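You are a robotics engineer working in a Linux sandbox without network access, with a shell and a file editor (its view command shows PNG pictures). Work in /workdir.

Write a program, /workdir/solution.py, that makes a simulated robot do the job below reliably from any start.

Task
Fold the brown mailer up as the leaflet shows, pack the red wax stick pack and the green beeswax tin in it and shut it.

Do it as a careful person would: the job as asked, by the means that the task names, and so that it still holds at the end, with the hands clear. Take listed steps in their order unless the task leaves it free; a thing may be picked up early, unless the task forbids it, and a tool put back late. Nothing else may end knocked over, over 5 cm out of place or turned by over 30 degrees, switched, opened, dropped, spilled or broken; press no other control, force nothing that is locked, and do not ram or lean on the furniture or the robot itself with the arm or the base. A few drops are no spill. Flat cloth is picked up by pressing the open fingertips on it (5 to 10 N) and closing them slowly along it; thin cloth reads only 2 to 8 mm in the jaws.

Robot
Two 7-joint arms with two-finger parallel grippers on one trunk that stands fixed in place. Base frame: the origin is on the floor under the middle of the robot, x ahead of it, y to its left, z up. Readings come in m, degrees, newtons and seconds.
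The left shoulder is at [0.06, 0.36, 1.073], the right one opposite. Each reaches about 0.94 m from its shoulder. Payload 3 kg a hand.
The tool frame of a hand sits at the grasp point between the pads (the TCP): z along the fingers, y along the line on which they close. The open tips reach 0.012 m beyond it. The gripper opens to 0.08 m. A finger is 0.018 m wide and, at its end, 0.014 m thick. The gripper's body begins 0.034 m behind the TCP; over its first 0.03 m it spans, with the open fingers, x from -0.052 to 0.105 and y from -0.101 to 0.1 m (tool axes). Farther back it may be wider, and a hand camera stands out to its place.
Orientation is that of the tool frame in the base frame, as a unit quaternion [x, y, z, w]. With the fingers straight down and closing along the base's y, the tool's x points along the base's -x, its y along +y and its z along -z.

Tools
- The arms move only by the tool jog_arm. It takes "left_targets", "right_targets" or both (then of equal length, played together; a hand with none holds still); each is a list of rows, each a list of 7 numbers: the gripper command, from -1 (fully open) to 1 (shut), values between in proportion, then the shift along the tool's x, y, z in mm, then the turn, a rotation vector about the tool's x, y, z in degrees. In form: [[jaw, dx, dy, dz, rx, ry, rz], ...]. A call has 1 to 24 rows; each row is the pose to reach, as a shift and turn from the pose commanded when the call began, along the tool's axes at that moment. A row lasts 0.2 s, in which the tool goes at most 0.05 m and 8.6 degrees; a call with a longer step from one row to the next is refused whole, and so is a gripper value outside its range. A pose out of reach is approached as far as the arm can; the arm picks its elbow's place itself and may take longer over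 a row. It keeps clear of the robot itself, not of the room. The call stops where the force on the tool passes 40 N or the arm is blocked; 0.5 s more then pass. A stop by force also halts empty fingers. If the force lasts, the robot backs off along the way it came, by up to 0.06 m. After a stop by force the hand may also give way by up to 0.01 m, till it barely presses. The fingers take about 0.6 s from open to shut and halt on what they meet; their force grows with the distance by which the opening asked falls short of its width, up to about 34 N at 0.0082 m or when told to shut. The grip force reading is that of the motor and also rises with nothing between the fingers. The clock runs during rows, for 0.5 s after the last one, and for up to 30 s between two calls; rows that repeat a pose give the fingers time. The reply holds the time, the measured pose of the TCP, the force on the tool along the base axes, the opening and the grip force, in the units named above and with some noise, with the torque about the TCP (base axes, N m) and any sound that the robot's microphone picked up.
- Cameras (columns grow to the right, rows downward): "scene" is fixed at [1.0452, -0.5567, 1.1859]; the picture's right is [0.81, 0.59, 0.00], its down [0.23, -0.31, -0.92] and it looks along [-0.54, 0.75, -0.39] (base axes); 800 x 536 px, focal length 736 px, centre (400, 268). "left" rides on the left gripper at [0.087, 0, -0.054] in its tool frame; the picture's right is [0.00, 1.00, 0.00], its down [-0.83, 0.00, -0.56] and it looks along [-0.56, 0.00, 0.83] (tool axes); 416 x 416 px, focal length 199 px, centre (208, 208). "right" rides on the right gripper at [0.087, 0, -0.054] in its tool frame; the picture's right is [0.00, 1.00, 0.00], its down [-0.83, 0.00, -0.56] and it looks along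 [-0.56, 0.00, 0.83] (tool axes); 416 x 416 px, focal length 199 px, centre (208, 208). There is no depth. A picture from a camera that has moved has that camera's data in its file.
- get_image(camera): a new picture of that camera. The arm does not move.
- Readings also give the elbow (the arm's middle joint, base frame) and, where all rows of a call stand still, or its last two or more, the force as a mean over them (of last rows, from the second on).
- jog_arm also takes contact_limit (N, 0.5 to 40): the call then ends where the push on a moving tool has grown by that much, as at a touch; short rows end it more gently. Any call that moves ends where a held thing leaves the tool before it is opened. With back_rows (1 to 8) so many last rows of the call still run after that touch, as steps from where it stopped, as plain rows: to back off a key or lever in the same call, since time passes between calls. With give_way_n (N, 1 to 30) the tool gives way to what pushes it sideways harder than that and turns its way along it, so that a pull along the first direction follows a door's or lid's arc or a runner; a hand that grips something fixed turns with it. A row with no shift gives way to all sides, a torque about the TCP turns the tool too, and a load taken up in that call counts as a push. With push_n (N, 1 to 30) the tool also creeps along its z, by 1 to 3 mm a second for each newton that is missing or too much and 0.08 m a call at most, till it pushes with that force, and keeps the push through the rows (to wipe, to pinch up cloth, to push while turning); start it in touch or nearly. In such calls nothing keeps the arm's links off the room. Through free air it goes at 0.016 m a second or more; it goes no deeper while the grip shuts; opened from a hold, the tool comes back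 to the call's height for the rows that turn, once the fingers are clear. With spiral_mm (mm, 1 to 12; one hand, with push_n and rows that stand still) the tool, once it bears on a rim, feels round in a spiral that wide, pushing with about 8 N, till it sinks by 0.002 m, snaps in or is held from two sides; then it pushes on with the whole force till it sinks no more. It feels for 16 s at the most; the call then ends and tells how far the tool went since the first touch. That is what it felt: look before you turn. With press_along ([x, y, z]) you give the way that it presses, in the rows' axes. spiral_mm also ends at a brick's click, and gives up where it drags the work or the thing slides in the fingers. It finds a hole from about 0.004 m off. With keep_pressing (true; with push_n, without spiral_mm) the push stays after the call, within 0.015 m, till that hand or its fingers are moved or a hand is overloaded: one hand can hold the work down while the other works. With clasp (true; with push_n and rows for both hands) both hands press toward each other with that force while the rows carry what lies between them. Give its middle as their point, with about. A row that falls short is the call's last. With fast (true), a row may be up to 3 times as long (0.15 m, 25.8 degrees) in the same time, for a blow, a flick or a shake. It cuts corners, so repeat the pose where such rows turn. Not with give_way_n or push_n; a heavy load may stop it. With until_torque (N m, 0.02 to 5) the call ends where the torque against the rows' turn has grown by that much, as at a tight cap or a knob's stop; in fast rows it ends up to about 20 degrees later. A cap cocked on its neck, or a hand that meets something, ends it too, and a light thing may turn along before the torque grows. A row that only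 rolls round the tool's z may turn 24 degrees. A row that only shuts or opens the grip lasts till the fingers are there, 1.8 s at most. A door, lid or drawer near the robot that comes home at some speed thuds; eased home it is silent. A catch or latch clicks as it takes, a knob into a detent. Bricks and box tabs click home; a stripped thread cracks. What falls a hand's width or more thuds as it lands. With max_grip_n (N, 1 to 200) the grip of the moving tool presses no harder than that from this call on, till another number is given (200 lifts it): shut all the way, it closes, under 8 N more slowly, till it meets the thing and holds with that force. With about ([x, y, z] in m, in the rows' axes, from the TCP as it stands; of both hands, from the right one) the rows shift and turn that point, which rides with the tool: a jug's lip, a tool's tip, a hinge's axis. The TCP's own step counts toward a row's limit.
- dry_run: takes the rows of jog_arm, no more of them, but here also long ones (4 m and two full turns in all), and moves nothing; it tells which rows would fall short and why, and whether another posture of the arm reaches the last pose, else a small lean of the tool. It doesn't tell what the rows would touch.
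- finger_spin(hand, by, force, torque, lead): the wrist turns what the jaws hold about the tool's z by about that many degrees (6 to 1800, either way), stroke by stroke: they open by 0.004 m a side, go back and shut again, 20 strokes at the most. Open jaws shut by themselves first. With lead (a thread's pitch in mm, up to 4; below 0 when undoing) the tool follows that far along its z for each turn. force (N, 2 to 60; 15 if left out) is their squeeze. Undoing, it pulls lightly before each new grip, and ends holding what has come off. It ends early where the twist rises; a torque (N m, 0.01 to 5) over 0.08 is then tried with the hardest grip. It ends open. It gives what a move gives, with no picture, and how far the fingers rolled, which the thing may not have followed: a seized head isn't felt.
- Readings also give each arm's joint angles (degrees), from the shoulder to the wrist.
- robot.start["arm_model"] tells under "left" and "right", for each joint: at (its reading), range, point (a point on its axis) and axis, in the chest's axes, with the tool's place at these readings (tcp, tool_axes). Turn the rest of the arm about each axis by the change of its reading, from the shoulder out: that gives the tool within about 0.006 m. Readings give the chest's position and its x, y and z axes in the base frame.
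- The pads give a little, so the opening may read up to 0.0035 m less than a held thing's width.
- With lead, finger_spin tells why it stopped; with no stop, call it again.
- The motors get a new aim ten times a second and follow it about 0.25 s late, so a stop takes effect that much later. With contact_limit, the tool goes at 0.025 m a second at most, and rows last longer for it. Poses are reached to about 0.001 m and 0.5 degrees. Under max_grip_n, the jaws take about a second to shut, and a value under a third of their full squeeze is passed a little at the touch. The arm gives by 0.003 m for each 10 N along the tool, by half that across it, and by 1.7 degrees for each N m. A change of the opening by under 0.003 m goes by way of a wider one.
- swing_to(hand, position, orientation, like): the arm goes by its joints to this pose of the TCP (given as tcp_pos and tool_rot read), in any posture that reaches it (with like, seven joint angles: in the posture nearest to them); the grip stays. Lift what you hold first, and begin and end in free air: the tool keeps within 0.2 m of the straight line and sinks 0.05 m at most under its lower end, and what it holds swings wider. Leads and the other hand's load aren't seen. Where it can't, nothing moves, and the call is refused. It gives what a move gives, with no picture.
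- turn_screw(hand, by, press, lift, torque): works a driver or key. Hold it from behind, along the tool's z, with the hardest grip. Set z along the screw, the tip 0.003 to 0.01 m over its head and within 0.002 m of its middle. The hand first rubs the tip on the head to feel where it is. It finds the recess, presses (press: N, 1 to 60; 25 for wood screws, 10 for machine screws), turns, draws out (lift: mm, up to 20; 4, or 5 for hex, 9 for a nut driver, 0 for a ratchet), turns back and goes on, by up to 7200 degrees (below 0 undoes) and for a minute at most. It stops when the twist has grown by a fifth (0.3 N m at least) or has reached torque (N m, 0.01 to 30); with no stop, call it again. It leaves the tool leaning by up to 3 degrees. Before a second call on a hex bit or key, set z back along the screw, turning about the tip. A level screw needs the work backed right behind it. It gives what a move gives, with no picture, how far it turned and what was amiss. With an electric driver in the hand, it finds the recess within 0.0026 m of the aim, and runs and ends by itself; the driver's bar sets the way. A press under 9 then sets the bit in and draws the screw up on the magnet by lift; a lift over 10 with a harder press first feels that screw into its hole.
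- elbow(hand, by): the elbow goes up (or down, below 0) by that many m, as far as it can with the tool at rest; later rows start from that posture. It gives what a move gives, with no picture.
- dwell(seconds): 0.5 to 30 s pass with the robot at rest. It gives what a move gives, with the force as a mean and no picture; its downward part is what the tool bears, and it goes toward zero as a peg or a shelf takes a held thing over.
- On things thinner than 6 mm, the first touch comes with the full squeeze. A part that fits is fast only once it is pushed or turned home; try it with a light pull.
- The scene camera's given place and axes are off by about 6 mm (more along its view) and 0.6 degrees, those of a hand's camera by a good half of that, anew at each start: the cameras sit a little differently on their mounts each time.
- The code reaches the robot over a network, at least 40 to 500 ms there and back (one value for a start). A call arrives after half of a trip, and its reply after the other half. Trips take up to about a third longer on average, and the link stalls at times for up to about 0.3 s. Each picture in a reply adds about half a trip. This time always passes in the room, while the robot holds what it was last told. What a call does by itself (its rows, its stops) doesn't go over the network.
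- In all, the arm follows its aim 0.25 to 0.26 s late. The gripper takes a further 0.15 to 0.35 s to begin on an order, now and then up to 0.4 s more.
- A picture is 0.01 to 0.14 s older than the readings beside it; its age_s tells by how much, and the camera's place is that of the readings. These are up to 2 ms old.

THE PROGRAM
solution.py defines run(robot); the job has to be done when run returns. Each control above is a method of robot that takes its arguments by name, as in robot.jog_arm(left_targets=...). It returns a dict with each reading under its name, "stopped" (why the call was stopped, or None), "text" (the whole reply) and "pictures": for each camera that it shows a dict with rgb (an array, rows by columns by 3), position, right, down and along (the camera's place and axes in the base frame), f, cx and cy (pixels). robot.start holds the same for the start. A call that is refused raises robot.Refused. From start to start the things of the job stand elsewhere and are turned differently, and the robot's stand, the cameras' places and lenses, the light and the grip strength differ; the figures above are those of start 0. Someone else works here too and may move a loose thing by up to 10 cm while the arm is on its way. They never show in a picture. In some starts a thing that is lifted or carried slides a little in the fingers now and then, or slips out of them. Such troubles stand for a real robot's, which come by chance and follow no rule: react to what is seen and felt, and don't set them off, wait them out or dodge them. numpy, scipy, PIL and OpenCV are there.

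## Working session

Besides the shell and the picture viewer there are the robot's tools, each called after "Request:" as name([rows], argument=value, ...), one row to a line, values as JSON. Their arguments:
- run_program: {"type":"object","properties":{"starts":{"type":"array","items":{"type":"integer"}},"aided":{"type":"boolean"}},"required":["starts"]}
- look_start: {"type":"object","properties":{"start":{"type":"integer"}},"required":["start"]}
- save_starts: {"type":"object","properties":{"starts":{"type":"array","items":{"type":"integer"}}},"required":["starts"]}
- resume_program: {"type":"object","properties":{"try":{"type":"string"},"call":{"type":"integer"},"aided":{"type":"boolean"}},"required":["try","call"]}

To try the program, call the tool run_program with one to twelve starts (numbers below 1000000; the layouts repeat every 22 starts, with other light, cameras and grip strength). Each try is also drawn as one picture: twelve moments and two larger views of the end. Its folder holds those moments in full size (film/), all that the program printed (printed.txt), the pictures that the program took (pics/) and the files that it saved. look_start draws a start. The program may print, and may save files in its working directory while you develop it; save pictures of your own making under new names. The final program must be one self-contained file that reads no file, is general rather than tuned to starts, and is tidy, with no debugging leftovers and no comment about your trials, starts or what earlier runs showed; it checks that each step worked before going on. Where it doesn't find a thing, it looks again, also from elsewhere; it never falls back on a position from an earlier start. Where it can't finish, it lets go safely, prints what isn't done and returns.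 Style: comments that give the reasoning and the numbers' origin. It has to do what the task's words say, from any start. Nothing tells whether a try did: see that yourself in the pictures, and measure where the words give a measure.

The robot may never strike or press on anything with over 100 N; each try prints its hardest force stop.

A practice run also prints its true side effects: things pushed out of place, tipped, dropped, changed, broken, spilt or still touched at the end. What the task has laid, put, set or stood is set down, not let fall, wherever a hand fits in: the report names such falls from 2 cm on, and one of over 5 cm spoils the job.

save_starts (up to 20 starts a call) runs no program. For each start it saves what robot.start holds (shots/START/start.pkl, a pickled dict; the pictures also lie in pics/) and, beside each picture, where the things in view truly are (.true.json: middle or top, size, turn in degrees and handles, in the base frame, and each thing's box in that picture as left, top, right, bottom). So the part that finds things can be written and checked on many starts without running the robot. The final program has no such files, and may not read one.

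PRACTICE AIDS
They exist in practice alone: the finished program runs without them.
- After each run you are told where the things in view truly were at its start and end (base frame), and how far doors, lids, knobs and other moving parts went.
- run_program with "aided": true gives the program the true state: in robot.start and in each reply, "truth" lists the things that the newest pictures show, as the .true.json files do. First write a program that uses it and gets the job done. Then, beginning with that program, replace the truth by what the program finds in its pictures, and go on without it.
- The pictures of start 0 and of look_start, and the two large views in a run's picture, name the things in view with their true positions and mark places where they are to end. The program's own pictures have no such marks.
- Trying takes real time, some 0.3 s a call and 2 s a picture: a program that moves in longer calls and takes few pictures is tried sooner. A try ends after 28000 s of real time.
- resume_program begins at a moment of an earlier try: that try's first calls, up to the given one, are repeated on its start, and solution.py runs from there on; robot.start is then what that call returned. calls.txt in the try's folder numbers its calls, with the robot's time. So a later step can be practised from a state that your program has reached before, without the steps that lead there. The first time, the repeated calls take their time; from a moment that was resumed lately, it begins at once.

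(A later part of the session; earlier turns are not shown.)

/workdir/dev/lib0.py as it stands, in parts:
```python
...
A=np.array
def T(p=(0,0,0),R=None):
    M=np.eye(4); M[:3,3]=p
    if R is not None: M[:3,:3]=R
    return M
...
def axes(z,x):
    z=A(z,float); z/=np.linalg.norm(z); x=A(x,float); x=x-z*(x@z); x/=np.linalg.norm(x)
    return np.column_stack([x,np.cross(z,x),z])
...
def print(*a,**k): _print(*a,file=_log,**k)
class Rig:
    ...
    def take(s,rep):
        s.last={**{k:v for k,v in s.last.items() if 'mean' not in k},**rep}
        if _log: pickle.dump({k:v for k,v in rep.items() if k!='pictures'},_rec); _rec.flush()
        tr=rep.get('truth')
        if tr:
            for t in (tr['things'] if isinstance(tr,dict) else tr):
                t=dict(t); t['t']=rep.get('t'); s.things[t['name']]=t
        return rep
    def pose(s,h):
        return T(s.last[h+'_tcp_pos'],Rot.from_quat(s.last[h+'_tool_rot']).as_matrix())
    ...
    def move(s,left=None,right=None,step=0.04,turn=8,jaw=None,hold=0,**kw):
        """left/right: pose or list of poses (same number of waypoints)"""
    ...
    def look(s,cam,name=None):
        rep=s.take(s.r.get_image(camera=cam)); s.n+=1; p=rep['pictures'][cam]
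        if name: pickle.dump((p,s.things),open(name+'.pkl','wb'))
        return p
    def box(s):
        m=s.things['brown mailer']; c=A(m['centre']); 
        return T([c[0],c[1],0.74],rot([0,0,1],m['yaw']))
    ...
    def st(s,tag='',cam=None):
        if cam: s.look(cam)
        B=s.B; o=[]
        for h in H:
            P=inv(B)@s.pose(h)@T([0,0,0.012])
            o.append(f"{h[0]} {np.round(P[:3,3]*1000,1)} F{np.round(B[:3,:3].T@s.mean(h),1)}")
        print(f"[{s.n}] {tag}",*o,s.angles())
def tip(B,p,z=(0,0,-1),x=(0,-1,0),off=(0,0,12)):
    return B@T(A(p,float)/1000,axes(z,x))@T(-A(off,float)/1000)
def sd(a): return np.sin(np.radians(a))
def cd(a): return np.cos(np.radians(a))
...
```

Request:
run_program(starts=[16,19], aided=true)

```text
start 16: the program ran to its end; ended at 66 s after 40 calls; force stops 1, the hardest at 44 N; side effects: none; picture: runs/013_start16/film.png
truly, at the start (base frame, m): brown mailer middle [0.532, -0.045, 0.741], turned -43.0 degrees; red wax stick pack middle [0.471, 0.191, 0.748], turned 27.0 degrees; brown mailer inside top [0.534, -0.042, 0.743], turned -43.0 degrees; green beeswax tin middle [0.334, 0.148, 0.749], turned -48.0 degrees; brown mailer right front ear middle [0.556, -0.177, 0.741], turned to -0.0 degrees (shut 90.0, open 0.0); brown mailer front wall middle [0.476, -0.105, 0.741], turned to 0.0 degrees (shut 90.0, open 0.0); brown mailer right outer wall middle [0.619, -0.126, 0.741], turned to -0.0 degrees (shut 90.0, open 0.0); brown mailer right wall top middle [0.644, -0.149, 0.741], turned to -0.0 degrees (shut 90.0, open 0.0); brown mailer right inner wall middle [0.668, -0.171, 0.741], turned to -0.0 degrees (shut 90.0, open 0.0); brown mailer left lid wing middle [0.569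, 0.142, 0.741], turned to 0.0 degrees (shut 90.0, open 0.0); brown mailer left back ear middle [0.507, 0.087, 0.741], turned to 0.0 degrees (shut 90.0, open 0.0); brown mailer right back ear middle [0.665, -0.059, 0.741], turned to 0.0 degrees (shut 90.0, open 0.0); mailer leaflet middle [0.778, 0.236, 0.887], turned -47.0 degrees; brown mailer left inner wall middle [0.395, 0.081, 0.741], turned to -0.0 degrees (shut 90.0, open 0.0); brown mailer left front ear middle [0.398, -0.032, 0.741], turned to -0.0 degrees (shut 90.0, open 0.0); brown mailer back wall middle [0.587, 0.015, 0.741], turned to -0.0 degrees (shut 90.0, open 0.0)
truly, at the end (base frame, m): brown mailer middle [0.512, -0.039, 0.742], turned -39.0 degrees; red wax stick pack middle [0.471, 0.191, 0.748], turned 27.0 degrees; brown mailer inside top [0.515, -0.035, 0.743], turned -39.0 degrees; green beeswax tin middle [0.334, 0.148, 0.749], turned -48.0 degrees; brown mailer right back ear middle [0.643, -0.04, 0.755], turned to 36.7 degrees (shut 90.0, open 0.0); brown mailer right lid wing middle [0.69, 0.028, 0.75], turned to 23.4 degrees (shut 90.0, open 0.0); brown mailer right outer wall middle [0.606, -0.113, 0.742], turned to 0.0 degrees (shut 90.0, open 0.0); brown mailer right wall top middle [0.632, -0.134, 0.742], turned to 0.0 degrees (shut 90.0, open 0.0); brown mailer back wall middle [0.564, 0.026, 0.742], turned to -0.0 degrees (shut 90.0, open 0.0); brown mailer right inner wall middle [0.658, -0.154, 0.742], turned to 0.0 degrees (shut 90.0, open 0.0); brown mailer lid middle [0.614, 0.089, 0.742], turned to 0.0 degrees (shut 90.0, open 0.0); brown mailer tuck flap middle [0.661, 0.149, 0.742], turned to 0.5 degrees (shut 90.0, open 0.0); brown mailer left lid wing middle [0.537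, 0.149, 0.75], turned to 23.2 degrees (shut 90.0, open 0.0); mailer leaflet middle [0.778, 0.236, 0.887], turned -47.0 degrees; brown mailer right front ear middle [0.546, -0.169, 0.742], turned to 0.1 degrees (shut 90.0, open 0.0); brown mailer left back ear middle [0.487, 0.085, 0.761], turned to 58.8 degrees (shut 90.0, open 0.0)
truly, parts that move: brown mailer right front ear turns from 90 (shut) to 0 (open) degrees: -0 at the start, -0 to 0.1 on the way, 0.1 at the end; brown mailer front wall turns from 90 (shut) to 0 (open) degrees: 0 at the start, 0 to 0 on the way, 0 at the end; brown mailer right outer wall turns from 90 (shut) to 0 (open) degrees: -0 at the start, -0 to 0.1 on the way, 0 at the end; brown mailer right wall top turns from 90 (shut) to 0 (open) degrees: -0 at the start, -0 to -0 on the way, 0 at the end; brown mailer right inner wall turns from 90 (shut) to 0 (open) degrees: -0 at the start, -0 to -0 on the way, 0 at the end; brown mailer left lid wing turns from 90 (shut) to 0 (open) degrees: 0 at the start, 0 to 39.7 on the way, 23.2 at the end; brown mailer left back ear turns from 90 (shut) to 0 (open) degrees: 0 at the start, 0 to 118.4 on the way, 58.8 at the end; brown mailer right back ear turns from 90 (shut) to 0 (open) degrees: 0 at the start, 0 to 119.1 on the way, 36.7 at the end

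start 19: the program ran to its end; ended at 65 s after 40 calls; force stops 3, the hardest at 46 N; side effects: none; picture: runs/013_start19/film.png
truly, at the start (base frame, m): brown mailer middle [0.543, -0.065, 0.741], turned -58.0 degrees; red wax stick pack middle [0.535, 0.209, 0.748], turned -169.0 degrees; brown mailer inside top [0.547, -0.063, 0.743], turned -58.0 degrees; green beeswax tin middle [0.387, 0.039, 0.749], turned 51.0 degrees; brown mailer right front ear middle [0.531, -0.198, 0.741], turned to -0.0 degrees (shut 90.0, open 0.0); brown mailer right inner wall middle [0.64, -0.223, 0.741], turned to -0.0 degrees (shut 90.0, open 0.0); brown mailer right wall top middle [0.623, -0.195, 0.741], turned to -0.0 degrees (shut 90.0, open 0.0); brown mailer right outer wall middle [0.605, -0.166, 0.741], turned to -0.0 degrees (shut 90.0, open 0.0); brown mailer right back ear middle [0.668, -0.114, 0.741], turned to 0.0 degrees (shut 90.0, open 0.0); brown mailer front wall middle [0.474, -0.107, 0.741], turned to 0.0 degrees (shut 90.0, open 0.0); mailer leaflet middle [0.863, 0.161, 0.887], turned -45.0 degrees; brown mailer left lid wing middle [0.63, 0.105, 0.741], turned to 0.0 degrees (shut 90.0, open 0.0); brown mailer back wall middle [0.613, -0.022, 0.741], turned to -0.0 degrees (shut 90.0, open 0.0); brown mailer right lid wing middle [0.734, -0.064, 0.741], turned to 0.0 degrees (shut 90.0, open 0.0); brown mailer left back ear middle [0.556, 0.069, 0.741], turned to 0.0 degrees (shut 90.0, open 0.0); brown mailer left inner wall middle [0.446, 0.094, 0.741], turned to -0.0 degrees (shut 90.0, open 0.0)
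truly, at the end (base frame, m): brown mailer middle [0.529, -0.051, 0.742], turned -55.0 degrees; red wax stick pack middle [0.535, 0.209, 0.748], turned -169.0 degrees; brown mailer inside top [0.532, -0.048, 0.743], turned -55.0 degrees; green beeswax tin middle [0.375, 0.035, 0.749], turned 46.0 degrees; brown mailer right back ear middle [0.654, -0.09, 0.755], turned to 35.3 degrees (shut 90.0, open 0.0); brown mailer right lid wing middle [0.717, -0.036, 0.754], turned to 34.2 degrees (shut 90.0, open 0.0); brown mailer right outer wall middle [0.597, -0.148, 0.742], turned to 0.0 degrees (shut 90.0, open 0.0); brown mailer right wall top middle [0.616, -0.176, 0.742], turned to 0.0 degrees (shut 90.0, open 0.0); brown mailer back wall middle [0.596, -0.004, 0.742], turned to -0.0 degrees (shut 90.0, open 0.0); brown mailer right inner wall middle [0.635, -0.203, 0.742], turned to -0.0 degrees (shut 90.0, open 0.0); brown mailer lid middle [0.662, 0.042, 0.742], turned to 0.0 degrees (shut 90.0, open 0.0); brown mailer left lid wing middle [0.608, 0.12, 0.754], turned to 34.6 degrees (shut 90.0, open 0.0); brown mailer tuck flap middle [0.725, 0.086, 0.742], turned to 0.6 degrees (shut 90.0, open 0.0); brown mailer left back ear middle [0.54, 0.075, 0.761], turned to 59.2 degrees (shut 90.0, open 0.0); brown mailer right front ear middle [0.524, -0.185, 0.742], turned to 0.0 degrees (shut 90.0, open 0.0); mailer leaflet middle [0.863, 0.161, 0.887], turned -45.0 degrees
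truly, parts that move: brown mailer right front ear turns from 90 (shut) to 0 (open) degrees: -0 at the start, -0 to -0 on the way, 0 at the end; brown mailer right inner wall turns from 90 (shut) to 0 (open) degrees: -0 at the start, -0 to -0 on the way, -0 at the end; brown mailer right wall top turns from 90 (shut) to 0 (open) degrees: -0 at the start, -0 to -0 on the way, 0 at the end; brown mailer right outer wall turns from 90 (shut) to 0 (open) degrees: -0 at the start, -0 to 0.1 on the way, 0 at the end; brown mailer right back ear turns from 90 (shut) to 0 (open) degrees: 0 at the start, 0 to 117.9 on the way, 35.3 at the end; brown mailer front wall turns from 90 (shut) to 0 (open) degrees: 0 at the start, 0 to 0 on the way, 0 at the end; brown mailer left lid wing turns from 90 (shut) to 0 (open) degrees: 0 at the start, 0 to 39.4 on the way, 34.6 at the end; brown mailer back wall turns from 90 (shut) to 0 (open) degrees: -0 at the start, -0 to -0 on the way, -0 at the end
```

```bash
cd /workdir; for r in $(ls -d runs/* | tail -2); do echo $r; cut -c1-230 $r/log.txt; done
```

```text
runs/013_start16
[1] start l [-227.8  171.   301.4] F[-0.3  0.7  0. ] r [ 89.1 -99.2 290.5] F[-0.6 -0.   0. ]  | [0. 0. 1.] -43.0 t0
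[4] down l [-143.5  167.2    0.6] F[0.2 0.3 0.5] r [142.7 167.5   1.1] F[-0.4  0.2 -0.2]  | [0. 0. 1.] -43.0 t0
[5] sq l [-136.9  167.9    0.8] F[-7.6  0.   2.2] r [138.4 167.5   2.1] F[ 7.6 -0.1  0.1] RLW=0 | [ 1. -1.  1.] -43.0 t0
[6] 40 l [-124.6  168.8   34.3] F[-8.1  0.9  4.4] r [125.2 168.4  37.4] F[ 6.7 -1.8  4.4] LLW=40 RLW=43 | [2. 1. 2.] -43.0 t0
  stopped: stopped in row 4 (left hand): the force on the tool passed its limit at 44 N (the readings
[7] top l [-116.7  169.1   37.3] F[ 0.5 -0.1  0.1] r [120.9 169.5  39.9] F[ 1.5 -0.5  0.1] LLW=23 RLW=23 TF=0 | [2. 1. 2.] -43.0 t0
[9] rel l [-117.   168.2   72.6] F[ 0.3 -0.   0.6] r [116.8 168.2  69.9] F[-0.2 -0.5 -0.8] LLW=23? RLW=23? TF=0? | [2. 1. 2.] -43.0 t0
[11] down l [-147.1   74.4    2.9] F[0.4 0.3 0.4] r [147.1  75.1   0.7] F[0.1 0.4 1.1] LLW=23 RLW=23 TF=0? | [0. 0. 2.] -43.0 t0
[12] sq l [-140.7   75.4    1.5] F[-5.4 -0.4  1. ] r [141.5  74.8   2.7] F[ 5.4 -0.2  0.3] LLW=23 RBE=2 RLW=23 TF=0? | [ 1. -1.  2.] -43.0 t0
[13] 40 l [-128.2   75.4   32.7] F[-4.3  0.5  2.6] r [130.2  75.1  33.3] F[3.9 0.6 2.6] LBE=41 LLW=23 RBE=42 RLW=23 TF=0? | [ 1. -0.  2.] -43.0 t0
[14] top l [-79.8  75.1  29. ] F[3.  0.  9.6] r [79.1 75.8 27.5] F[-0.2 -0.9  4.2] LBE=118 LLW=23 RBE=119 RLW=23 TF=0? | [0. 0. 2.] -43.0 t0
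[16] rel l [-125.    75.7   71.8] F[-0.6  0.1 -0.9] r [124.7  74.8  70.2] F[-0.4 -0.2 -0.3] LBE=59? LLW=23? RBE=61? RLW=23? TF=0? | [0. 0. 2.] -43.0 t0
[18] down l [-147.3  -74.7    3.4] F[-0.3 -0.4  0. ] r [147.4 -75.9   1.5] F[-0.6 -0.3 -0.2] LBE=59 LLW=23? RBE=61 RLW=23? TF=0? | [0. 0. 2.] -43.0 t0
[19] sq l [-139.   -74.6    3.3] F[-1.1 -0.4  2.8] r [138.3 -75.    2.1] F[ 0.2  0.2 -0.4] LBE=59 LLW=23? RBE=61 RLW=23? TF=0? | [-3.  0.  2.] -43.0 t0
[20] 40 l [-126.7  -74.    33.7] F[0.1 0.2 0.1] r [127.2 -75.2  31.3] F[ 0.2 -0.   0. ] LBE=59 LLW=23? RBE=61 RLW=23? TF=0? | [-3.  0.  2.] -43.0 t0
[21] top l [-78.6 -74.3  30.3] F[0.1 0.  0.2] r [ 78.5 -75.2  28.3] F[-0.4  0.3  0.1] LBE=59 LLW=23? RBE=61 RLW=23? TF=0? | [-3.  0.  2.] -43.0 t0
[23] rel l [-123.3  -74.9   70.5] F[ 0.7  1.1 -0.7] r [124.3 -75.6  69. ] F[ 0.8 -0.6 -1.5] LBE=59? LLW=23? RBE=61? RLW=23? TF=0? | [-3.  0.  2.] -43.0 t0
[27] pinch l [-159.2   99.9  152.1] F[-0.2  0.1  0.8] r [84.3 79.6 16. ] F[-0.3  0.3  0.1] LBE=59? LLW=23? RBE=19? RLW=23? TF=0? | [-18. -10.   2.] -39.0 t0
0.0001 31.1
[29] lift l [-159.2   99.9  152.1] F[-0.2 -0.6 -0.2] r [85.  78.9 96.4] F[-0.8  0.2 -0.5] LBE=59? LLW=23? RBE=37? RLW=23? TF=0? | [-18. -10.   2.] -39.0 t0
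[30] over l [-50.  186.6  89.6] F[ 0.6 -0.4  0.1] r [84.7 78.7 96.5] F[-0.1  0.1  0. ] LBE=59 LLW=23 RBE=37 RLW=23 TF=0 | [-18. -10.   2.] -39.0 t0
[32] z70 l [-49.4 180.2  69.4] F[-0.1  0.1  0.3] r [84.8 78.9 96.3] F[ 0.6  0.3 -0.3] LBE=59? LLW=23? RBE=37? RLW=23? TF=0? | [-18. -10.   2.] -39.0 t0
[0.02, 0.03, 0.0]
[34] z50 l [-48.4 172.9  49.3] F[0.2 0.3 1. ] r [84.8 78.9 96.4] F[-0.4  0.7  0. ] LBE=59? LLW=23? RBE=37? RLW=23? TF=0? | [-18. -10.   2.] -39.0 t0
[0.02, 0.0, 0.04]
[36] z30 l [-48.8 167.6  28.8] F[ 0.2  0.3 -0.1] r [84.8 78.9 96.4] F[ 0.9  0.5 -0.3] LBE=59? LLW=23? RBE=37? RLW=23? TF=0? | [-18. -10.   2.] -39.0 t0
[-0.01, -0.02, 0.0]
[38] z15 l [-48.6 162.7  14.5] F[-0.7  0.7  0.6] r [84.7 79.  96.4] F[0.2 1.  0.4] LBE=59? LLW=23? RBE=37? RLW=23? TF=0? | [-18. -10.   2.] -39.0 t0
[0.0, 0.01, 0.01]
[40] rel l [-50.1 186.6 150.8] F[ 0.3 -0.2  0.6] r [84.7 78.8 96.4] F[-1.3  0.   0.7] LBE=59? LLW=23? RBE=37? RLW=23? TF=0? | [-18. -10.   2.] -39.0 t0
runs/013_start19
[1] start l [-267.2  230.8  289.8] F[ 0.5 -0.1 -0.7] r [200.1 -98.4 222.1] F[-0.7  0.4  0.5]  | [0. 0. 1.] -58.0 t0
[4] down l [-142.4  168.4    1.4] F[ 0.3 -0.7 -0.1] r [143.3 168.2   1. ] F[-0.1 -1.   0.3]  | [0. 0. 1.] -58.0 t0
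[5] sq l [-137.   168.6    0.8] F[-7.6 -0.7  2.6] r [138.4 166.8   1.4] F[ 7.   0.3 -0. ]  | [-1.  1.  2.] -59.0 t0
[6] 40 l [-124.9  168.9   33.7] F[-5.7  0.6  2.4] r [125.6 167.6  36.4] F[ 6.2 -0.6  4. ] LLW=39 RLW=43 | [1. 1. 2.] -59.0 t0
  stopped: stopped in row 6 (left hand): the force on the tool passed its limit at 40 N (the readings
[7] top l [-93.3 170.6  47. ] F[0.1 0.3 0.1] r [106.7 169.5  44.7] F[-0.2 -0.5 -0.8] LLW=39 RLW=34 TF=1 | [1. 1. 2.] -58.0 t0
[9] rel l [-115.6  168.    70.4] F[ 0.3  0.6 -0.6] r [115.9 168.1  71.3] F[ 0.4 -0.9 -0.2] LLW=35? RLW=34? TF=1? | [1. 1. 2.] -58.0 t0
[11] down l [-146.3   74.5    3.7] F[-0.  -0.6  0.3] r [146.   74.5   2.9] F[-0.1  0.6 -0.6] LLW=35 RLW=34 TF=1? | [0. 0. 2.] -58.0 t0
[12] sq l [-140.4   75.5    2.1] F[-6.3  0.4  1.3] r [141.7  75.1   3.2] F[6.6 0.  0.1] LLW=35 RBE=1 RLW=34 TF=1? | [1. 1. 1.] -58.0 t0
[13] 40 l [-128.2   74.4   33.6] F[-3.6 -0.6  2. ] r [128.5  75.   34.3] F[ 3.7 -0.6  1.9] LBE=42 LLW=35 RBE=43 RLW=34 TF=1? | [0. 0. 2.] -58.0 t0
[14] top l [-79.2  74.5  29.9] F[1.6 0.  6.1] r [79.  75.  29.5] F[-1.1 -0.8  5.3] LBE=118 LLW=35 RBE=118 RLW=34 TF=1? | [0. 0. 1.] -58.0 t0
[16] rel l [-124.4   74.6   71.8] F[-0.6  0.8  0.1] r [124.   75.   71.4] F[-1.3 -0.6  0.9] LBE=59? LLW=35? RBE=60? RLW=34? TF=1? | [0. 0. 2.] -58.0 t0
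  short left 11.1 0.7
  stopped: stopped in row 6 (left hand): the force on the tool passed its limit at 42 N (the readings
[18] down l [-145.   -74.9   18.5] F[-0.1  0.4  0.9] r [146.9 -75.    6.5] F[-0.4 -0.1  0.7] LBE=59 LLW=35? RBE=60 RLW=34? TF=1? | [0. 0. 2.] -58.0 t0
  stopped: stopped in row 10 (left hand): the force on the tool passed its limit at 46 N (the reading
[19] sq l [-137.3  -73.6   18.3] F[ 0.5  0.5 -0.2] r [140.5 -74.9   2.2] F[0.9 0.6 0.1] LBE=59 LLW=35? RBE=59 RLW=34? TF=1? | [-3.  2.  2.] -58.0 t0
[20] 40 l [-126.8  -74.6   30.5] F[ 0.2 -0.3 -0.1] r [126.9 -74.7  30.8] F[-0.2 -0.1  0.3] LBE=59 LLW=35? RBE=59 RLW=34? TF=1? | [-2.  1.  2.] -58.0 t0
[21] top l [-78.6 -75.4  27.7] F[-0.3  0.1  0. ] r [ 78.4 -74.7  27. ] F[-0.1 -0.2  0.2] LBE=59 LLW=35? RBE=59 RLW=34? TF=1? | [-2.  1.  2.] -58.0 t0
[23] rel l [-123.7  -74.3   69.3] F[-1.2 -0.3  1.4] r [123.3 -74.7  69.9] F[ 1.1 -0.5 -1. ] LBE=59? LLW=35? RBE=59? RLW=34? TF=1? | [-2.  1.  2.] -58.0 t0
[27] pinch l [-158.7   99.8  149.6] F[ 0.6  0.1 -0.5] r [83.7 80.5 14.3] F[0.7 0.3 0.5] LBE=59? LLW=35? RBE=17? RLW=34? TF=1? | [-18.  -6.   2.] -55.0 t0
0.0 25.5
[29] lift l [-158.7   99.8  149.6] F[-1.3  0.1  0.3] r [83.6 80.5 94.6] F[-0.7  0.2  0. ] LBE=59? LLW=35? RBE=35? RLW=34? TF=1? | [-18.  -6.   2.] -55.0 t0
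[30] over l [-49.1 184.8  87.6] F[ 0.6  1.4 -0.2] r [83.7 80.5 94.5] F[-0.2  0.4  0.9] LBE=59 LLW=35 RBE=35 RLW=34 TF=1 | [-18.  -6.   2.] -55.0 t0
[32] z70 l [-48.6 179.   67.7] F[ 0.2  0.3 -0.1] r [83.7 80.3 94.6] F[ 0.4 -0.3 -0.1] LBE=59? LLW=35? RBE=35? RLW=34? TF=1? | [-18.  -6.   2.] -55.0 t0
[-0.02, 0.0, 0.0]
[34] z50 l [-48.6 173.1  48.5] F[-0.1 -0.  -0.5] r [83.6 80.4 94.6] F[-0.6 -0.4 -0.7] LBE=59? LLW=35? RBE=35? RLW=34? TF=1? | [-18.  -6.   2.] -55.0 t0
[-0.02, 0.04, 0.02]
[36] z30 l [-48.3 167.5  27.6] F[-0.1  0.2 -0.3] r [83.6 80.4 94.6] F[ 0.6  0.1 -0.3] LBE=59? LLW=35? RBE=35? RLW=34? TF=1? | [-18.  -6.   2.] -55.0 t0
[0.01, -0.01, -0.01]
[38] z15 l [-48.1 163.2  12.9] F[-0.1  0.2 -1. ] r [83.6 80.4 94.6] F[ 0.2 -0.2  0.3] LBE=59? LLW=35? RBE=35? RLW=34? TF=1? | [-18.  -6.   2.] -55.0 t0
[0.0, 0.02, -0.01]
[40] rel l [-48.6 185.1 148.4] F[-0.6  0.4  0.5] r [83.5 80.3 94.6] F[ 0.5  0.3 -0.2] LBE=59? LLW=35? RBE=35? RLW=34? TF=1? | [-18.  -6.   2.] -55.0 t0
```

```bash
cd /workdir; cat > dev/exp.py <<'E'
from lib0 import *
def side(B,s,x,y,z,lean=0):
    return tip(B,(s*x,y,z),(-s*sd(lean),0,-cd(lean)),(s,0,0),off=(-9,0,12))
def both(g,pts,**kw):
    return g.move(left=[side(g.B,-1,*p) for p in pts],right=[side(g.B,1,*p) for p in pts],**kw)
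def run(robot):
    g=Rig(robot); g.look('scene'); B=g.B=g.box(); g.st('start')
    both(g,[(150,80,150)],jaw=1)
    y,h,L,d=75,85,47,3
    both(g,[(h+L+8,y,70),(h+L+8,y,8)],jaw=1)
    both(g,[(h+L+6,y,0.8)],step=0.002,hold=1); g.st('down')
    both(g,[(h+L-d,y,0.8)],step=0.002,hold=2); g.st('sq')
    both(g,[(h+L*cd(a)-d,y,1+L*sd(a)) for a in (10,20,30,40)],step=0.005,hold=2); g.st('40')
    def at(a,r=36): return (h+r*cd(a)+1.5*sd(a),y,1.5+r*sd(a)-1.5*cd(a),10 if a>60 else 0)
    both(g,[(h+L+8,y,30)],step=0.01,hold=2); g.st('rel')
    both(g,[(h+L+8,y,5)],step=0.01)
    def cyc(top,wait=0,lo=10):
        both(g,[at(a) for a in np.linspace(lo,top,8)],step=0.012,hold=2); g.st(f'top{top}')
        if wait: g.take(robot.dwell(seconds=wait)); g.st('waited')
        both(g,[at(a) for a in np.linspace(top,lo,8)],step=0.012,hold=2); g.st('   rel')
    cyc(60); cyc(90); cyc(90); cyc(90,15); cyc(120,0,30); cyc(120,0,30); cyc(140,0,40); cyc(160,0,40); cyc(175,0,50)
    g.take(robot.dwell(seconds=15)); g.st('waited','scene')
E
```

```text
(no output)
```

Request:
run_program(starts=[16], aided=true)

```text
start 16: the program ran to its end; ended at 100 s after 29 calls; force stops 1, the hardest at 40 N; side effects: none; picture: runs/014_start16/film.png
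truly, at the start (base frame, m): brown mailer middle [0.532, -0.045, 0.741], turned -43.0 degrees; red wax stick pack middle [0.471, 0.191, 0.748], turned 27.0 degrees; brown mailer inside top [0.534, -0.042, 0.743], turned -43.0 degrees; green beeswax tin middle [0.334, 0.148, 0.749], turned -48.0 degrees; brown mailer right front ear middle [0.556, -0.177, 0.741], turned to -0.0 degrees (shut 90.0, open 0.0); brown mailer front wall middle [0.476, -0.105, 0.741], turned to 0.0 degrees (shut 90.0, open 0.0); brown mailer right outer wall middle [0.619, -0.126, 0.741], turned to -0.0 degrees (shut 90.0, open 0.0); brown mailer right wall top middle [0.644, -0.149, 0.741], turned to -0.0 degrees (shut 90.0, open 0.0); brown mailer right inner wall middle [0.668, -0.171, 0.741], turned to -0.0 degrees (shut 90.0, open 0.0); brown mailer left lid wing middle [0.569, 0.142, 0.741], turned to 0.0 degrees (shut 90.0, open 0.0); brown mailer left back ear middle [0.507, 0.087, 0.741], turned to 0.0 degrees (shut 90.0, open 0.0); brown mailer right back ear middle [0.665, -0.059, 0.741], turned to 0.0 degrees (shut 90.0, open 0.0); mailer leaflet middle [0.778, 0.236, 0.887], turned -47.0 degrees; brown mailer left inner wall middle [0.395, 0.081, 0.741], turned to -0.0 degrees (shut 90.0, open 0.0); brown mailer left front ear middle [0.398, -0.032, 0.741], turned to -0.0 degrees (shut 90.0, open 0.0); brown mailer back wall middle [0.587, 0.015, 0.741], turned to -0.0 degrees (shut 90.0, open 0.0)
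truly, at the end (base frame, m): brown mailer middle [0.533, -0.044, 0.741], turned -43.0 degrees; red wax stick pack middle [0.471, 0.191, 0.748], turned 27.0 degrees; brown mailer inside top [0.536, -0.041, 0.743], turned -43.0 degrees; green beeswax tin middle [0.334, 0.148, 0.749], turned -48.0 degrees; brown mailer left back ear middle [0.526, 0.072, 0.764], turned to 92.1 degrees (shut 90.0, open 0.0); brown mailer right back ear middle [0.65, -0.042, 0.764], turned to 92.1 degrees (shut 90.0, open 0.0); brown mailer left outer wall middle [0.446, 0.037, 0.742], turned to 0.0 degrees (shut 90.0, open 0.0); brown mailer right outer wall middle [0.62, -0.125, 0.742], turned to 0.0 degrees (shut 90.0, open 0.0); brown mailer left wall top middle [0.421, 0.06, 0.742], turned to 0.1 degrees (shut 90.0, open 0.0); brown mailer right wall top middle [0.645, -0.148, 0.742], turned to -0.0 degrees (shut 90.0, open 0.0); brown mailer left lid wing middle [0.571, 0.143, 0.742], turned to 0.4 degrees (shut 90.0, open 0.0); brown mailer right lid wing middle [0.716, 0.008, 0.742], turned to 0.1 degrees (shut 90.0, open 0.0); brown mailer right inner wall middle [0.669, -0.17, 0.742], turned to -0.0 degrees (shut 90.0, open 0.0); brown mailer left inner wall middle [0.397, 0.082, 0.742], turned to 0.0 degrees (shut 90.0, open 0.0); brown mailer back wall middle [0.589, 0.016, 0.741], turned to -0.0 degrees (shut 90.0, open 0.0); brown mailer lid middle [0.644, 0.075, 0.742], turned to 0.1 degrees (shut 90.0, open 0.0)
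truly, parts that move: brown mailer right front ear turns from 90 (shut) to 0 (open) degrees: -0 at the start, -0 to 0.1 on the way, 0.1 at the end; brown mailer front wall turns from 90 (shut) to 0 (open) degrees: 0 at the start, 0 to 0 on the way, 0 at the end; brown mailer right outer wall turns from 90 (shut) to 0 (open) degrees: -0 at the start, -0 to 0.1 on the way, 0 at the end; brown mailer right wall top turns from 90 (shut) to 0 (open) degrees: -0 at the start, -0 to -0 on the way, -0 at the end; brown mailer right inner wall turns from 90 (shut) to 0 (open) degrees: -0 at the start, -0 to -0 on the way, -0 at the end; brown mailer left lid wing turns from 90 (shut) to 0 (open) degrees: 0 at the start, 0 to 0.5 on the way, 0.4 at the end; brown mailer left back ear turns from 90 (shut) to 0 (open) degrees: 0 at the start, 0 to 170 on the way, 92.1 at the end; brown mailer right back ear turns from 90 (shut) to 0 (open) degrees: 0 at the start, 0 to 171.5 on the way, 92.1 at the end
```

```bash
cd /workdir; dev/L 60 | cut -c1-200
```

```text
003_start1/ 16:51:29cat: 003_start1//log.txt: No such file or directory
```

```bash
cd /workdir; cat dev/L; cat > dev/L <<'E'
#!/bin/bash
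# newest run's logs: L [lines] [width]
cd /workdir/runs; n=$(ls | tail -1 | cut -d_ -f1)
for r in ${n}_*; do echo "== $r $(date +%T)"; tail -n ${1:-60} $r/log.txt | cut -c1-${2:-200}; done
E
dev/L 60
```

```text
#!/bin/bash
cd /workdir/runs; d=$(ls -d */ | sort -n | tail -${1:-1} | head -1); echo $d $(date +%T); cat $d/log.txt | cut -c1-${W:-260}
== 014_start16 16:51:35
[1] start l [-227.8  171.   301.4] F[-0.3  0.7  0. ] r [ 89.1 -99.2 290.5] F[-0.6 -0.   0. ]  | [0. 0. 1.] -43.0 t0
[4] down l [-147.7   74.3    0.8] F[0.2 0.3 0.5] r [146.8  75.1   0.8] F[-0.4  0.2 -0.2]  | [0. 0. 1.] -43.0 t0
[5] sq l [-140.1   74.9    0.8] F[-6.2  0.2  0.1] r [142.   74.3   1.5] F[ 6.6 -0.1  0.2]  | [ 1. -1.  1.] -43.0 t0
[6] 40 l [-129.1   75.6   31.7] F[-8.7  1.2  5.8] r [129.9  75.1  34. ] F[ 6.2 -0.8  4.6] LBE=40 RBE=43 | [ 1. -0.  2.] -43.0 t0
[7] rel l [-148.3   74.8   28.8] F[-0.  -0.2 -0.1] r [149.1  75.8  30. ] F[-0.2  0.3  0.1] LBE=16 RBE=18 | [ 1. -0.  2.] -43.0 t0
[9] top60 l [-113.4   74.7   32.1] F[-1.5 -0.2  0.4] r [112.9  75.   31.5] F[ 1.2 -0.1  1.5] LBE=63 RBE=72 | [4. 1. 1.] -42.0 t0
[10]    rel l [-133.5   74.4    6.7] F[-9.4 -0.4  4.6] r [135.1  75.4  11.5] F[9.5 0.3 6.5] LBE=28 RBE=37 | [4. 1. 1.] -42.0 t0
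[11] top90 l [-95.   75.2  35.6] F[-0.9 -0.  -0.2] r [95.8 74.9 35.5] F[ 1.  -0.  -0.2] LBE=94 LOW=0 RBE=85 | [-2.  1.  2.] -43.0 t0
[12]    rel l [-133.9   75.3    6.5] F[-12.9   0.8   7.1] r [135.2  75.7   9.8] F[ 7.7 -1.1  5. ] LBE=30 RBE=34 | [ 1. -0.  2.] -43.0 t0
[13] top90 l [-95.7  74.4  35.4] F[-0.6  0.1 -0.1] r [95.8 75.7 35.9] F[ 1.  -0.3 -0.2] LBE=93 RBE=85 | [-2.  1.  3.] -43.0 t0
[14]    rel l [-134.4   75.3    6.2] F[-13.5   0.3   6.8] r [134.1  75.4  11.5] F[9.  0.3 5.9] LBE=29 LLW=0 RBE=37 | [1. 1. 2.] -43.0 t0
[15] top90 l [-95.3  75.3  36.7] F[-0.8  0.1  0.1] r [94.8 74.6 36.3] F[ 1.  -0.3 -0.2] LBE=93 LLW=0 RBE=88 | [-1.  1.  2.] -43.0 t0
[15] waited l [-95.3  75.3  36.7] F[-0.8  0.   0. ] r [94.9 74.5 36.3] F[ 0.8  0.  -0. ] LBE=93 LLW=0 RBE=88 | [-1.  1.  2.] -43.0 t0
[16]    rel l [-130.2   73.7    6.7] F[ 0.2 -0.2 -0.2] r [130.2  75.1   6.9] F[-0.1 -0.2 -0.3] LBE=53 LLW=0 RBE=51 | [-1.  1.  1.] -43.0 t0
[17] top120 l [-77.7  75.8  31.5] F[-0.4  0.1  0.4] r [78.1 75.4 32.3] F[0.1 0.2 0.4] LBE=121 RBE=117 | [-1.  2.  1.] -43.0 t0
[18]    rel l [-126.1   75.2   18.6] F[ 0.2 -0.   0.1] r [124.6  75.6  18. ] F[ 0.3 -0.2  0. ] LBE=62 RBE=60 | [-1.  2.  1.] -43.0 t0
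[19] top120 l [-77.   75.3  32. ] F[-1.  -0.   0.5] r [76.1 75.3 32.2] F[ 0.7 -0.2  0.4] LBE=121 RBE=120 | [-1.  2.  2.] -43.0 t0
[20]    rel l [-125.7   75.5   17.4] F[ 0.1  0.  -0. ] r [126.   74.7  17.3] F[ 0.2  0.4 -0.4] LBE=66 RBE=65 | [-1.  2.  1.] -43.0 t0
[21] top140 l [-67.3  73.3  25.4] F[-0.8  0.2  0.2] r [67.4 75.3 24.4] F[ 0.8 -0.1  0.5] LBE=140 RBE=139 | [0. 1. 2.] -42.0 t0
[22]    rel l [-122.6   75.7   24. ] F[ 0.1 -0.4 -0. ] r [122.4  74.7  22.8] F[ 0.1 -0.1 -0.1] LBE=74 RBE=73 | [0. 1. 1.] -43.0 t0
[23] top160 l [-61.   74.6  13.2] F[-0.1 -0.4  0.9] r [60.7 74.3 13.7] F[-0.   0.1  0.6] LBE=161 RBE=160 | [0. 1. 2.] -43.0 t0
[24]    rel l [-122.3   75.1   23.9] F[-0.2 -0.2 -0.2] r [121.5  73.8  23.5] F[0.2 0.4 0. ] LBE=85 RBE=84 | [0. 1. 2.] -43.0 t0
  stopped: stopped in row 11 (left hand): the force on the tool passed its limit at 40 N (the reading
[25] top175 l [-58.9  74.1   7.9] F[-4.8  1.  11. ] r [58.5 74.5  7.4] F[-2.  -2.9  6.6] LBE=170 RBE=172 | [0. 1. 2.] -43.0 t0
[26]    rel l [-118.2   75.4   28.3] F[-0.5 -0.2  0. ] r [118.2  76.4  28.8] F[ 0.4 -0.1 -0.1] LBE=92 RBE=92 | [0. 1. 1.] -43.0 t0
[27] waited l [-118.2   75.5   28.3] F[ 0.   0.  -0.3] r [118.2  76.4  28.8] F[-0.7 -0.5 -0.9] LBE=92? RBE=92? | [0. 1. 1.] -43.0 t0
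```

```bash
cd /workdir
cat > dev/exp.py <<'E'
from lib0 import *
def side(B,s,x,y,z,lean=0):
    return tip(B,(s*x,y,z),(-s*sd(lean),0,-cd(lean)),(s,0,0),off=(-9,0,12))
def run(robot):
    g=Rig(robot); g.look('scene'); B=g.B=g.box(); g.st('start')
    g.move(left=side(B,-1,150,100,150),right=[side(B,1,120,75,90),tip(B,(85,80,90),x=(0,-1,0))],jaw={'left':1,'right':0.2})
    g.move(right=[tip(B,(85,80,22),x=(0,-1,0))],step=0.02)
    g.move(right=g.cmd['right'],jaw=1,hold=4); g.st('pinch','scene'); print(g.last['right_gripper_width'],g.last['right_finger_force'])
    g.move(right=[tip(B,(85,80,130),x=(0,-1,0))],step=0.015,hold=2); g.st('lift','scene')
    g.move(left=[side(B,-1,0,185,170,20),side(B,-1,0,185,120,20)]); g.st('over')
    for y,z in ((183,90),(175,70),(160,50),(145,30)):
        g.move(left=side(B,-1,0,y,z,20),step=0.005,hold=2); g.st(f'z{z}','scene'); print(g.last['right_moment'])
    g.move(left=side(B,-1,0,185,150,20),hold=2); g.st('rel','scene')
E
```

```text
(no output)
```

Request:
resume_program(try="014_start16", call=27, aided=true)

```text
start 16: the program ran to its end; ended at 109 s after 18 calls; force stops 2, the hardest at 40 N; side effects: kit box right back ear is still touched; picture: runs/015_start16/film.png
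truly, at the start (base frame, m): brown mailer middle [0.532, -0.045, 0.741], turned -43.0 degrees; red wax stick pack middle [0.471, 0.191, 0.748], turned 27.0 degrees; brown mailer inside top [0.534, -0.042, 0.743], turned -43.0 degrees; green beeswax tin middle [0.334, 0.148, 0.749], turned -48.0 degrees; brown mailer right front ear middle [0.556, -0.177, 0.741], turned to -0.0 degrees (shut 90.0, open 0.0); brown mailer front wall middle [0.476, -0.105, 0.741], turned to 0.0 degrees (shut 90.0, open 0.0); brown mailer right outer wall middle [0.619, -0.126, 0.741], turned to -0.0 degrees (shut 90.0, open 0.0); brown mailer right wall top middle [0.644, -0.149, 0.741], turned to -0.0 degrees (shut 90.0, open 0.0); brown mailer right inner wall middle [0.668, -0.171, 0.741], turned to -0.0 degrees (shut 90.0, open 0.0); brown mailer left lid wing middle [0.569, 0.142, 0.741], turned to 0.0 degrees (shut 90.0, open 0.0); brown mailer left back ear middle [0.507, 0.087, 0.741], turned to 0.0 degrees (shut 90.0, open 0.0); brown mailer right back ear middle [0.665, -0.059, 0.741], turned to 0.0 degrees (shut 90.0, open 0.0); mailer leaflet middle [0.778, 0.236, 0.887], turned -47.0 degrees; brown mailer left inner wall middle [0.395, 0.081, 0.741], turned to -0.0 degrees (shut 90.0, open 0.0); brown mailer left front ear middle [0.398, -0.032, 0.741], turned to -0.0 degrees (shut 90.0, open 0.0); brown mailer back wall middle [0.587, 0.015, 0.741], turned to -0.0 degrees (shut 90.0, open 0.0)
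truly, at the end (base frame, m): brown mailer middle [0.532, -0.058, 0.818], turned -43.0 degrees; red wax stick pack middle [0.471, 0.191, 0.748], turned 27.0 degrees; brown mailer inside top [0.534, -0.055, 0.819], turned -43.0 degrees; green beeswax tin middle [0.334, 0.148, 0.749], turned -48.0 degrees; brown mailer right back ear middle [0.646, -0.052, 0.871], turned to 62.9 degrees (shut 90.0, open 0.0); brown mailer right outer wall middle [0.61, -0.131, 0.87], turned to 0.1 degrees (shut 90.0, open 0.0); brown mailer right lid wing middle [0.713, -0.005, 0.847], turned to 0.4 degrees (shut 90.0, open 0.0); brown mailer lid middle [0.647, 0.055, 0.803], turned to -1.9 degrees (shut 90.0, open 0.0); brown mailer right wall top middle [0.633, -0.152, 0.885], turned to 0.0 degrees (shut 90.0, open 0.0); brown mailer back wall middle [0.59, 0.0, 0.811], turned to -0.3 degrees (shut 90.0, open 0.0); brown mailer tuck flap middle [0.702, 0.109, 0.795], turned to 1.1 degrees (shut 90.0, open 0.0); brown mailer right inner wall middle [0.655, -0.172, 0.9], turned to 0.0 degrees (shut 90.0, open 0.0); brown mailer left lid wing middle [0.581, 0.117, 0.764], turned to 11.5 degrees (shut 90.0, open 0.0); brown mailer left back ear middle [0.527, 0.058, 0.795], turned to 90.8 degrees (shut 90.0, open 0.0); brown mailer right front ear middle [0.546, -0.181, 0.872], turned to 0.4 degrees (shut 90.0, open 0.0); mailer leaflet middle [0.778, 0.236, 0.887], turned -47.0 degrees
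truly, parts that move: brown mailer right front ear turns from 90 (shut) to 0 (open) degrees: -0 at the start, -0 to 0.4 on the way, 0.4 at the end; brown mailer front wall turns from 90 (shut) to 0 (open) degrees: 0 at the start, 0 to 0 on the way, 0 at the end; brown mailer right outer wall turns from 90 (shut) to 0 (open) degrees: -0 at the start, -0 to 0.4 on the way, 0.1 at the end; brown mailer right wall top turns from 90 (shut) to 0 (open) degrees: -0 at the start, -0 to -0 on the way, 0 at the end; brown mailer right inner wall turns from 90 (shut) to 0 (open) degrees: -0 at the start, -0 to -0 on the way, 0 at the end; brown mailer left lid wing turns from 90 (shut) to 0 (open) degrees: 0 at the start, 0 to 30.2 on the way, 11.5 at the end; brown mailer left back ear turns from 90 (shut) to 0 (open) degrees: 0 at the start, 0 to 171.1 on the way, 90.8 at the end; brown mailer right back ear turns from 90 (shut) to 0 (open) degrees: 0 at the start, 0 to 171.2 on the way, 62.9 at the end
```

```bash
cd /workdir; dev/L 60 260
```

```text
== 015_start16 16:57:43
[1] start l [-118.4   73.    29. ] F[0.6 0.1 0. ] r [117.8  82.5  29.3] F[-0.5 -0.1 -0.9] LBE=92? LLW=1? RBE=91? | [0. 0. 2.] -45.0 t0
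[5] pinch l [-156.8   98.9  147.5] F[ 0.9 -0.2  0.4] r [84.5 79.6 21.1] F[ 0.1 -0.1  0.3] LBE=91? LLW=1? RBE=90? | [0. 0. 2.] -45.0 t0
0.0028 41.2
[7] lift l [-156.8   98.9  147.5] F[ 0.5 -0.2  0.9] r [ 85.1  78.2 129.6] F[ 0.1  0.1 -0.1] LBE=91? LLW=1? LOW=2? LWT=1? RBE=68? | [ 6. -2. 79.] -45.0 t22
  stopped: stopped in row 7 (left hand): the force on the tool passed its limit at 40 N (the readings
[8] over l [ -8.  183.8 150.1] F[ 0.5 -0.8 -0.1] r [ 87.5  76.4 127.5] F[ 0.2 -0.8  0. ] LBE=91 LLW=1 LOW=2? LWT=1? RBE=68 | [ 9. -4. 77.] -45.0 t22
[10] z90 l [ -8.8 183.1  86.6] F[-0.3 -0.  -0.1] r [ 87.8  76.5 127.6] F[-0.6 -0.  -0.3] LBE=91? LLW=1? LOW=2? LWT=1? RBE=68? | [ 8. -3. 77.] -45.0 t22
[0.0, 0.01, 0.04]
[12] z70 l [ -9.2 175.6  67. ] F[ 0.  -0.3 -0.2] r [ 87.7  76.4 127.5] F[ 0.  -1.  -0.1] LBE=91? LLW=1? LOW=2? LWT=1? lid=-1? RBE=67? | [10. -3. 75.] -45.0 t23
[-0.04, 0.06, 0.07]
[14] z50 l [ -8.2 161.4  49.3] F[0.8 3.8 4.6] r [ 88.2  75.3 126.2] F[ 0.4 -3.1 -2.5] LBE=91? LLW=10? LOW=2? LWT=1? lid=-7? RBE=61? | [15. -6. 68.] -44.0 t29
[-0.36, 0.34, 0.27]
  short left 12.5 1.2
[16] z30 l [ -6.4 151.7  37.4] F[ 0.4  8.9 17.4] r [ 87.6  73.2 123.6] F[ 0.4 -5.3 -8.1] LBE=91? LLW=30? LOW=22? LWT=1? lid=-1? RBE=57? TF=3? | [ 17. -14.  66.] -41.0 t33
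[-0.36, 0.36, 0.13]
  short left 12.9 1.5
[18] rel l [ -8.5 178.1 136. ] F[-2.3  0.4 -1.2] r [ 88.8  76.8 128.8] F[ 2.3 -0.3 -0.2] LBE=91? LLW=12? LOW=22? LWT=1? lid=-2? RBE=63? TF=1? | [12. -8. 78.] -43.0 t26
```

View /workdir/runs/015_start16/film.png

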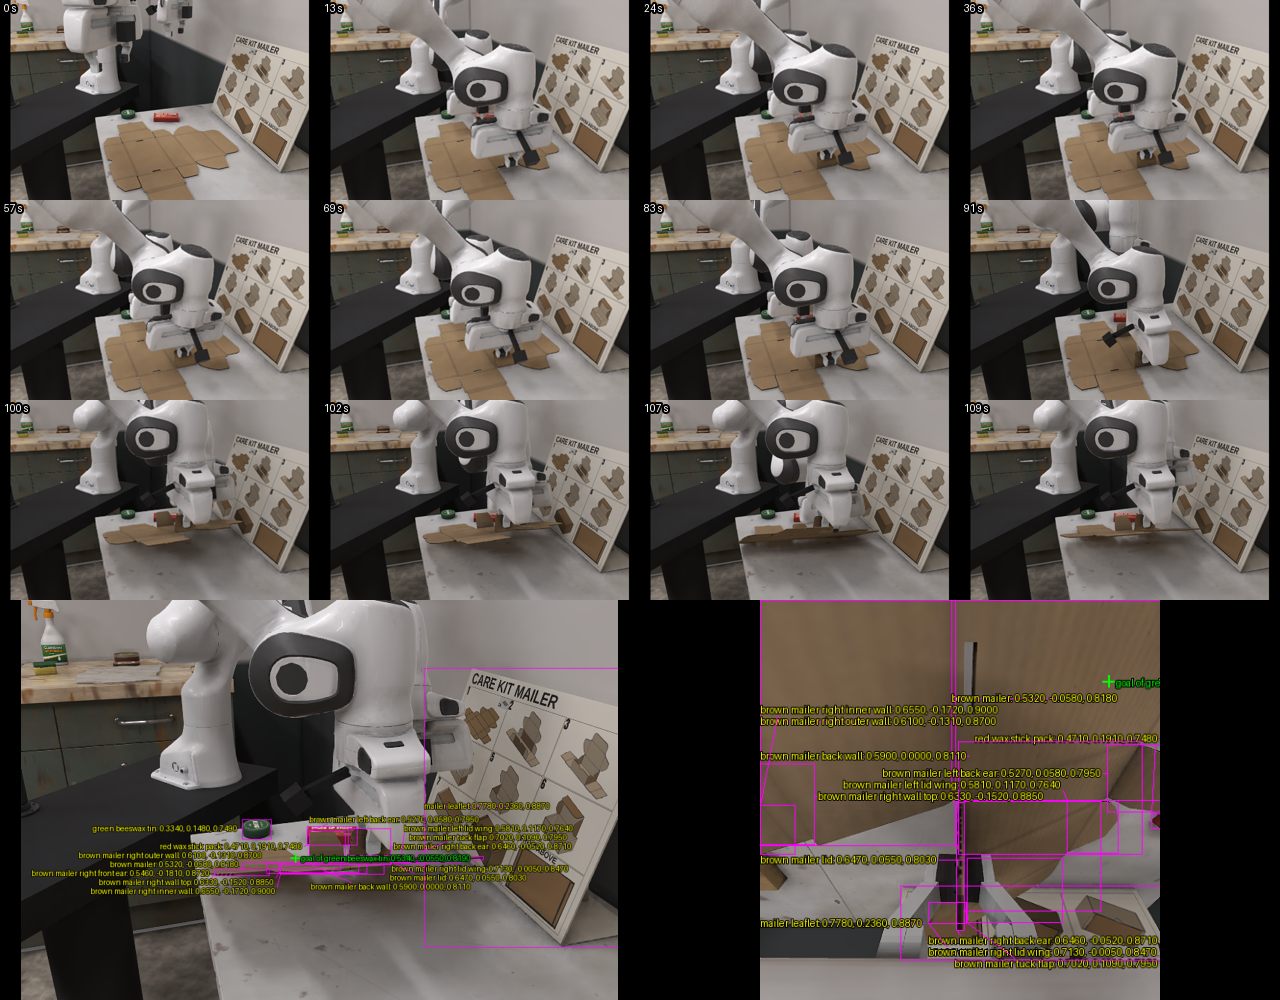

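```bash
cd /workdir
cat > dev/exp.py <<'E'
from lib0 import *
def run(robot):
    g=Rig(robot); p=g.look('scene'); g.B=g.box()
    c=A(p['position']); al=A(p['along']); h=al*[1,1,0]; h/=np.linalg.norm(h); r=np.cross(h,[0,0,1])
    g.move(left=T((0.4,0.4,1.05),g.cmd['left'][:3,:3]))
    P=c+al*0.5; P[2]-=0.08
    print(P)
    z=A(p['down']); 
    for n,x in (('a',-A(p['right'])),('b',al),('c',-al)):
        P=c+al*0.5+z*0.11
        if n=='c': g.move(right=T(P,axes(z,-A(p['right']))))
        g.move(right=T(P,axes(z,x)),jaw=-1 if n!='c' else 1,hold=4)
        q=g.look('scene'); pickle.dump((q,g.pose('right'),g.last['right_joint angles']),open(n+'.pkl','wb'))
E
```

```text
(no output)
```

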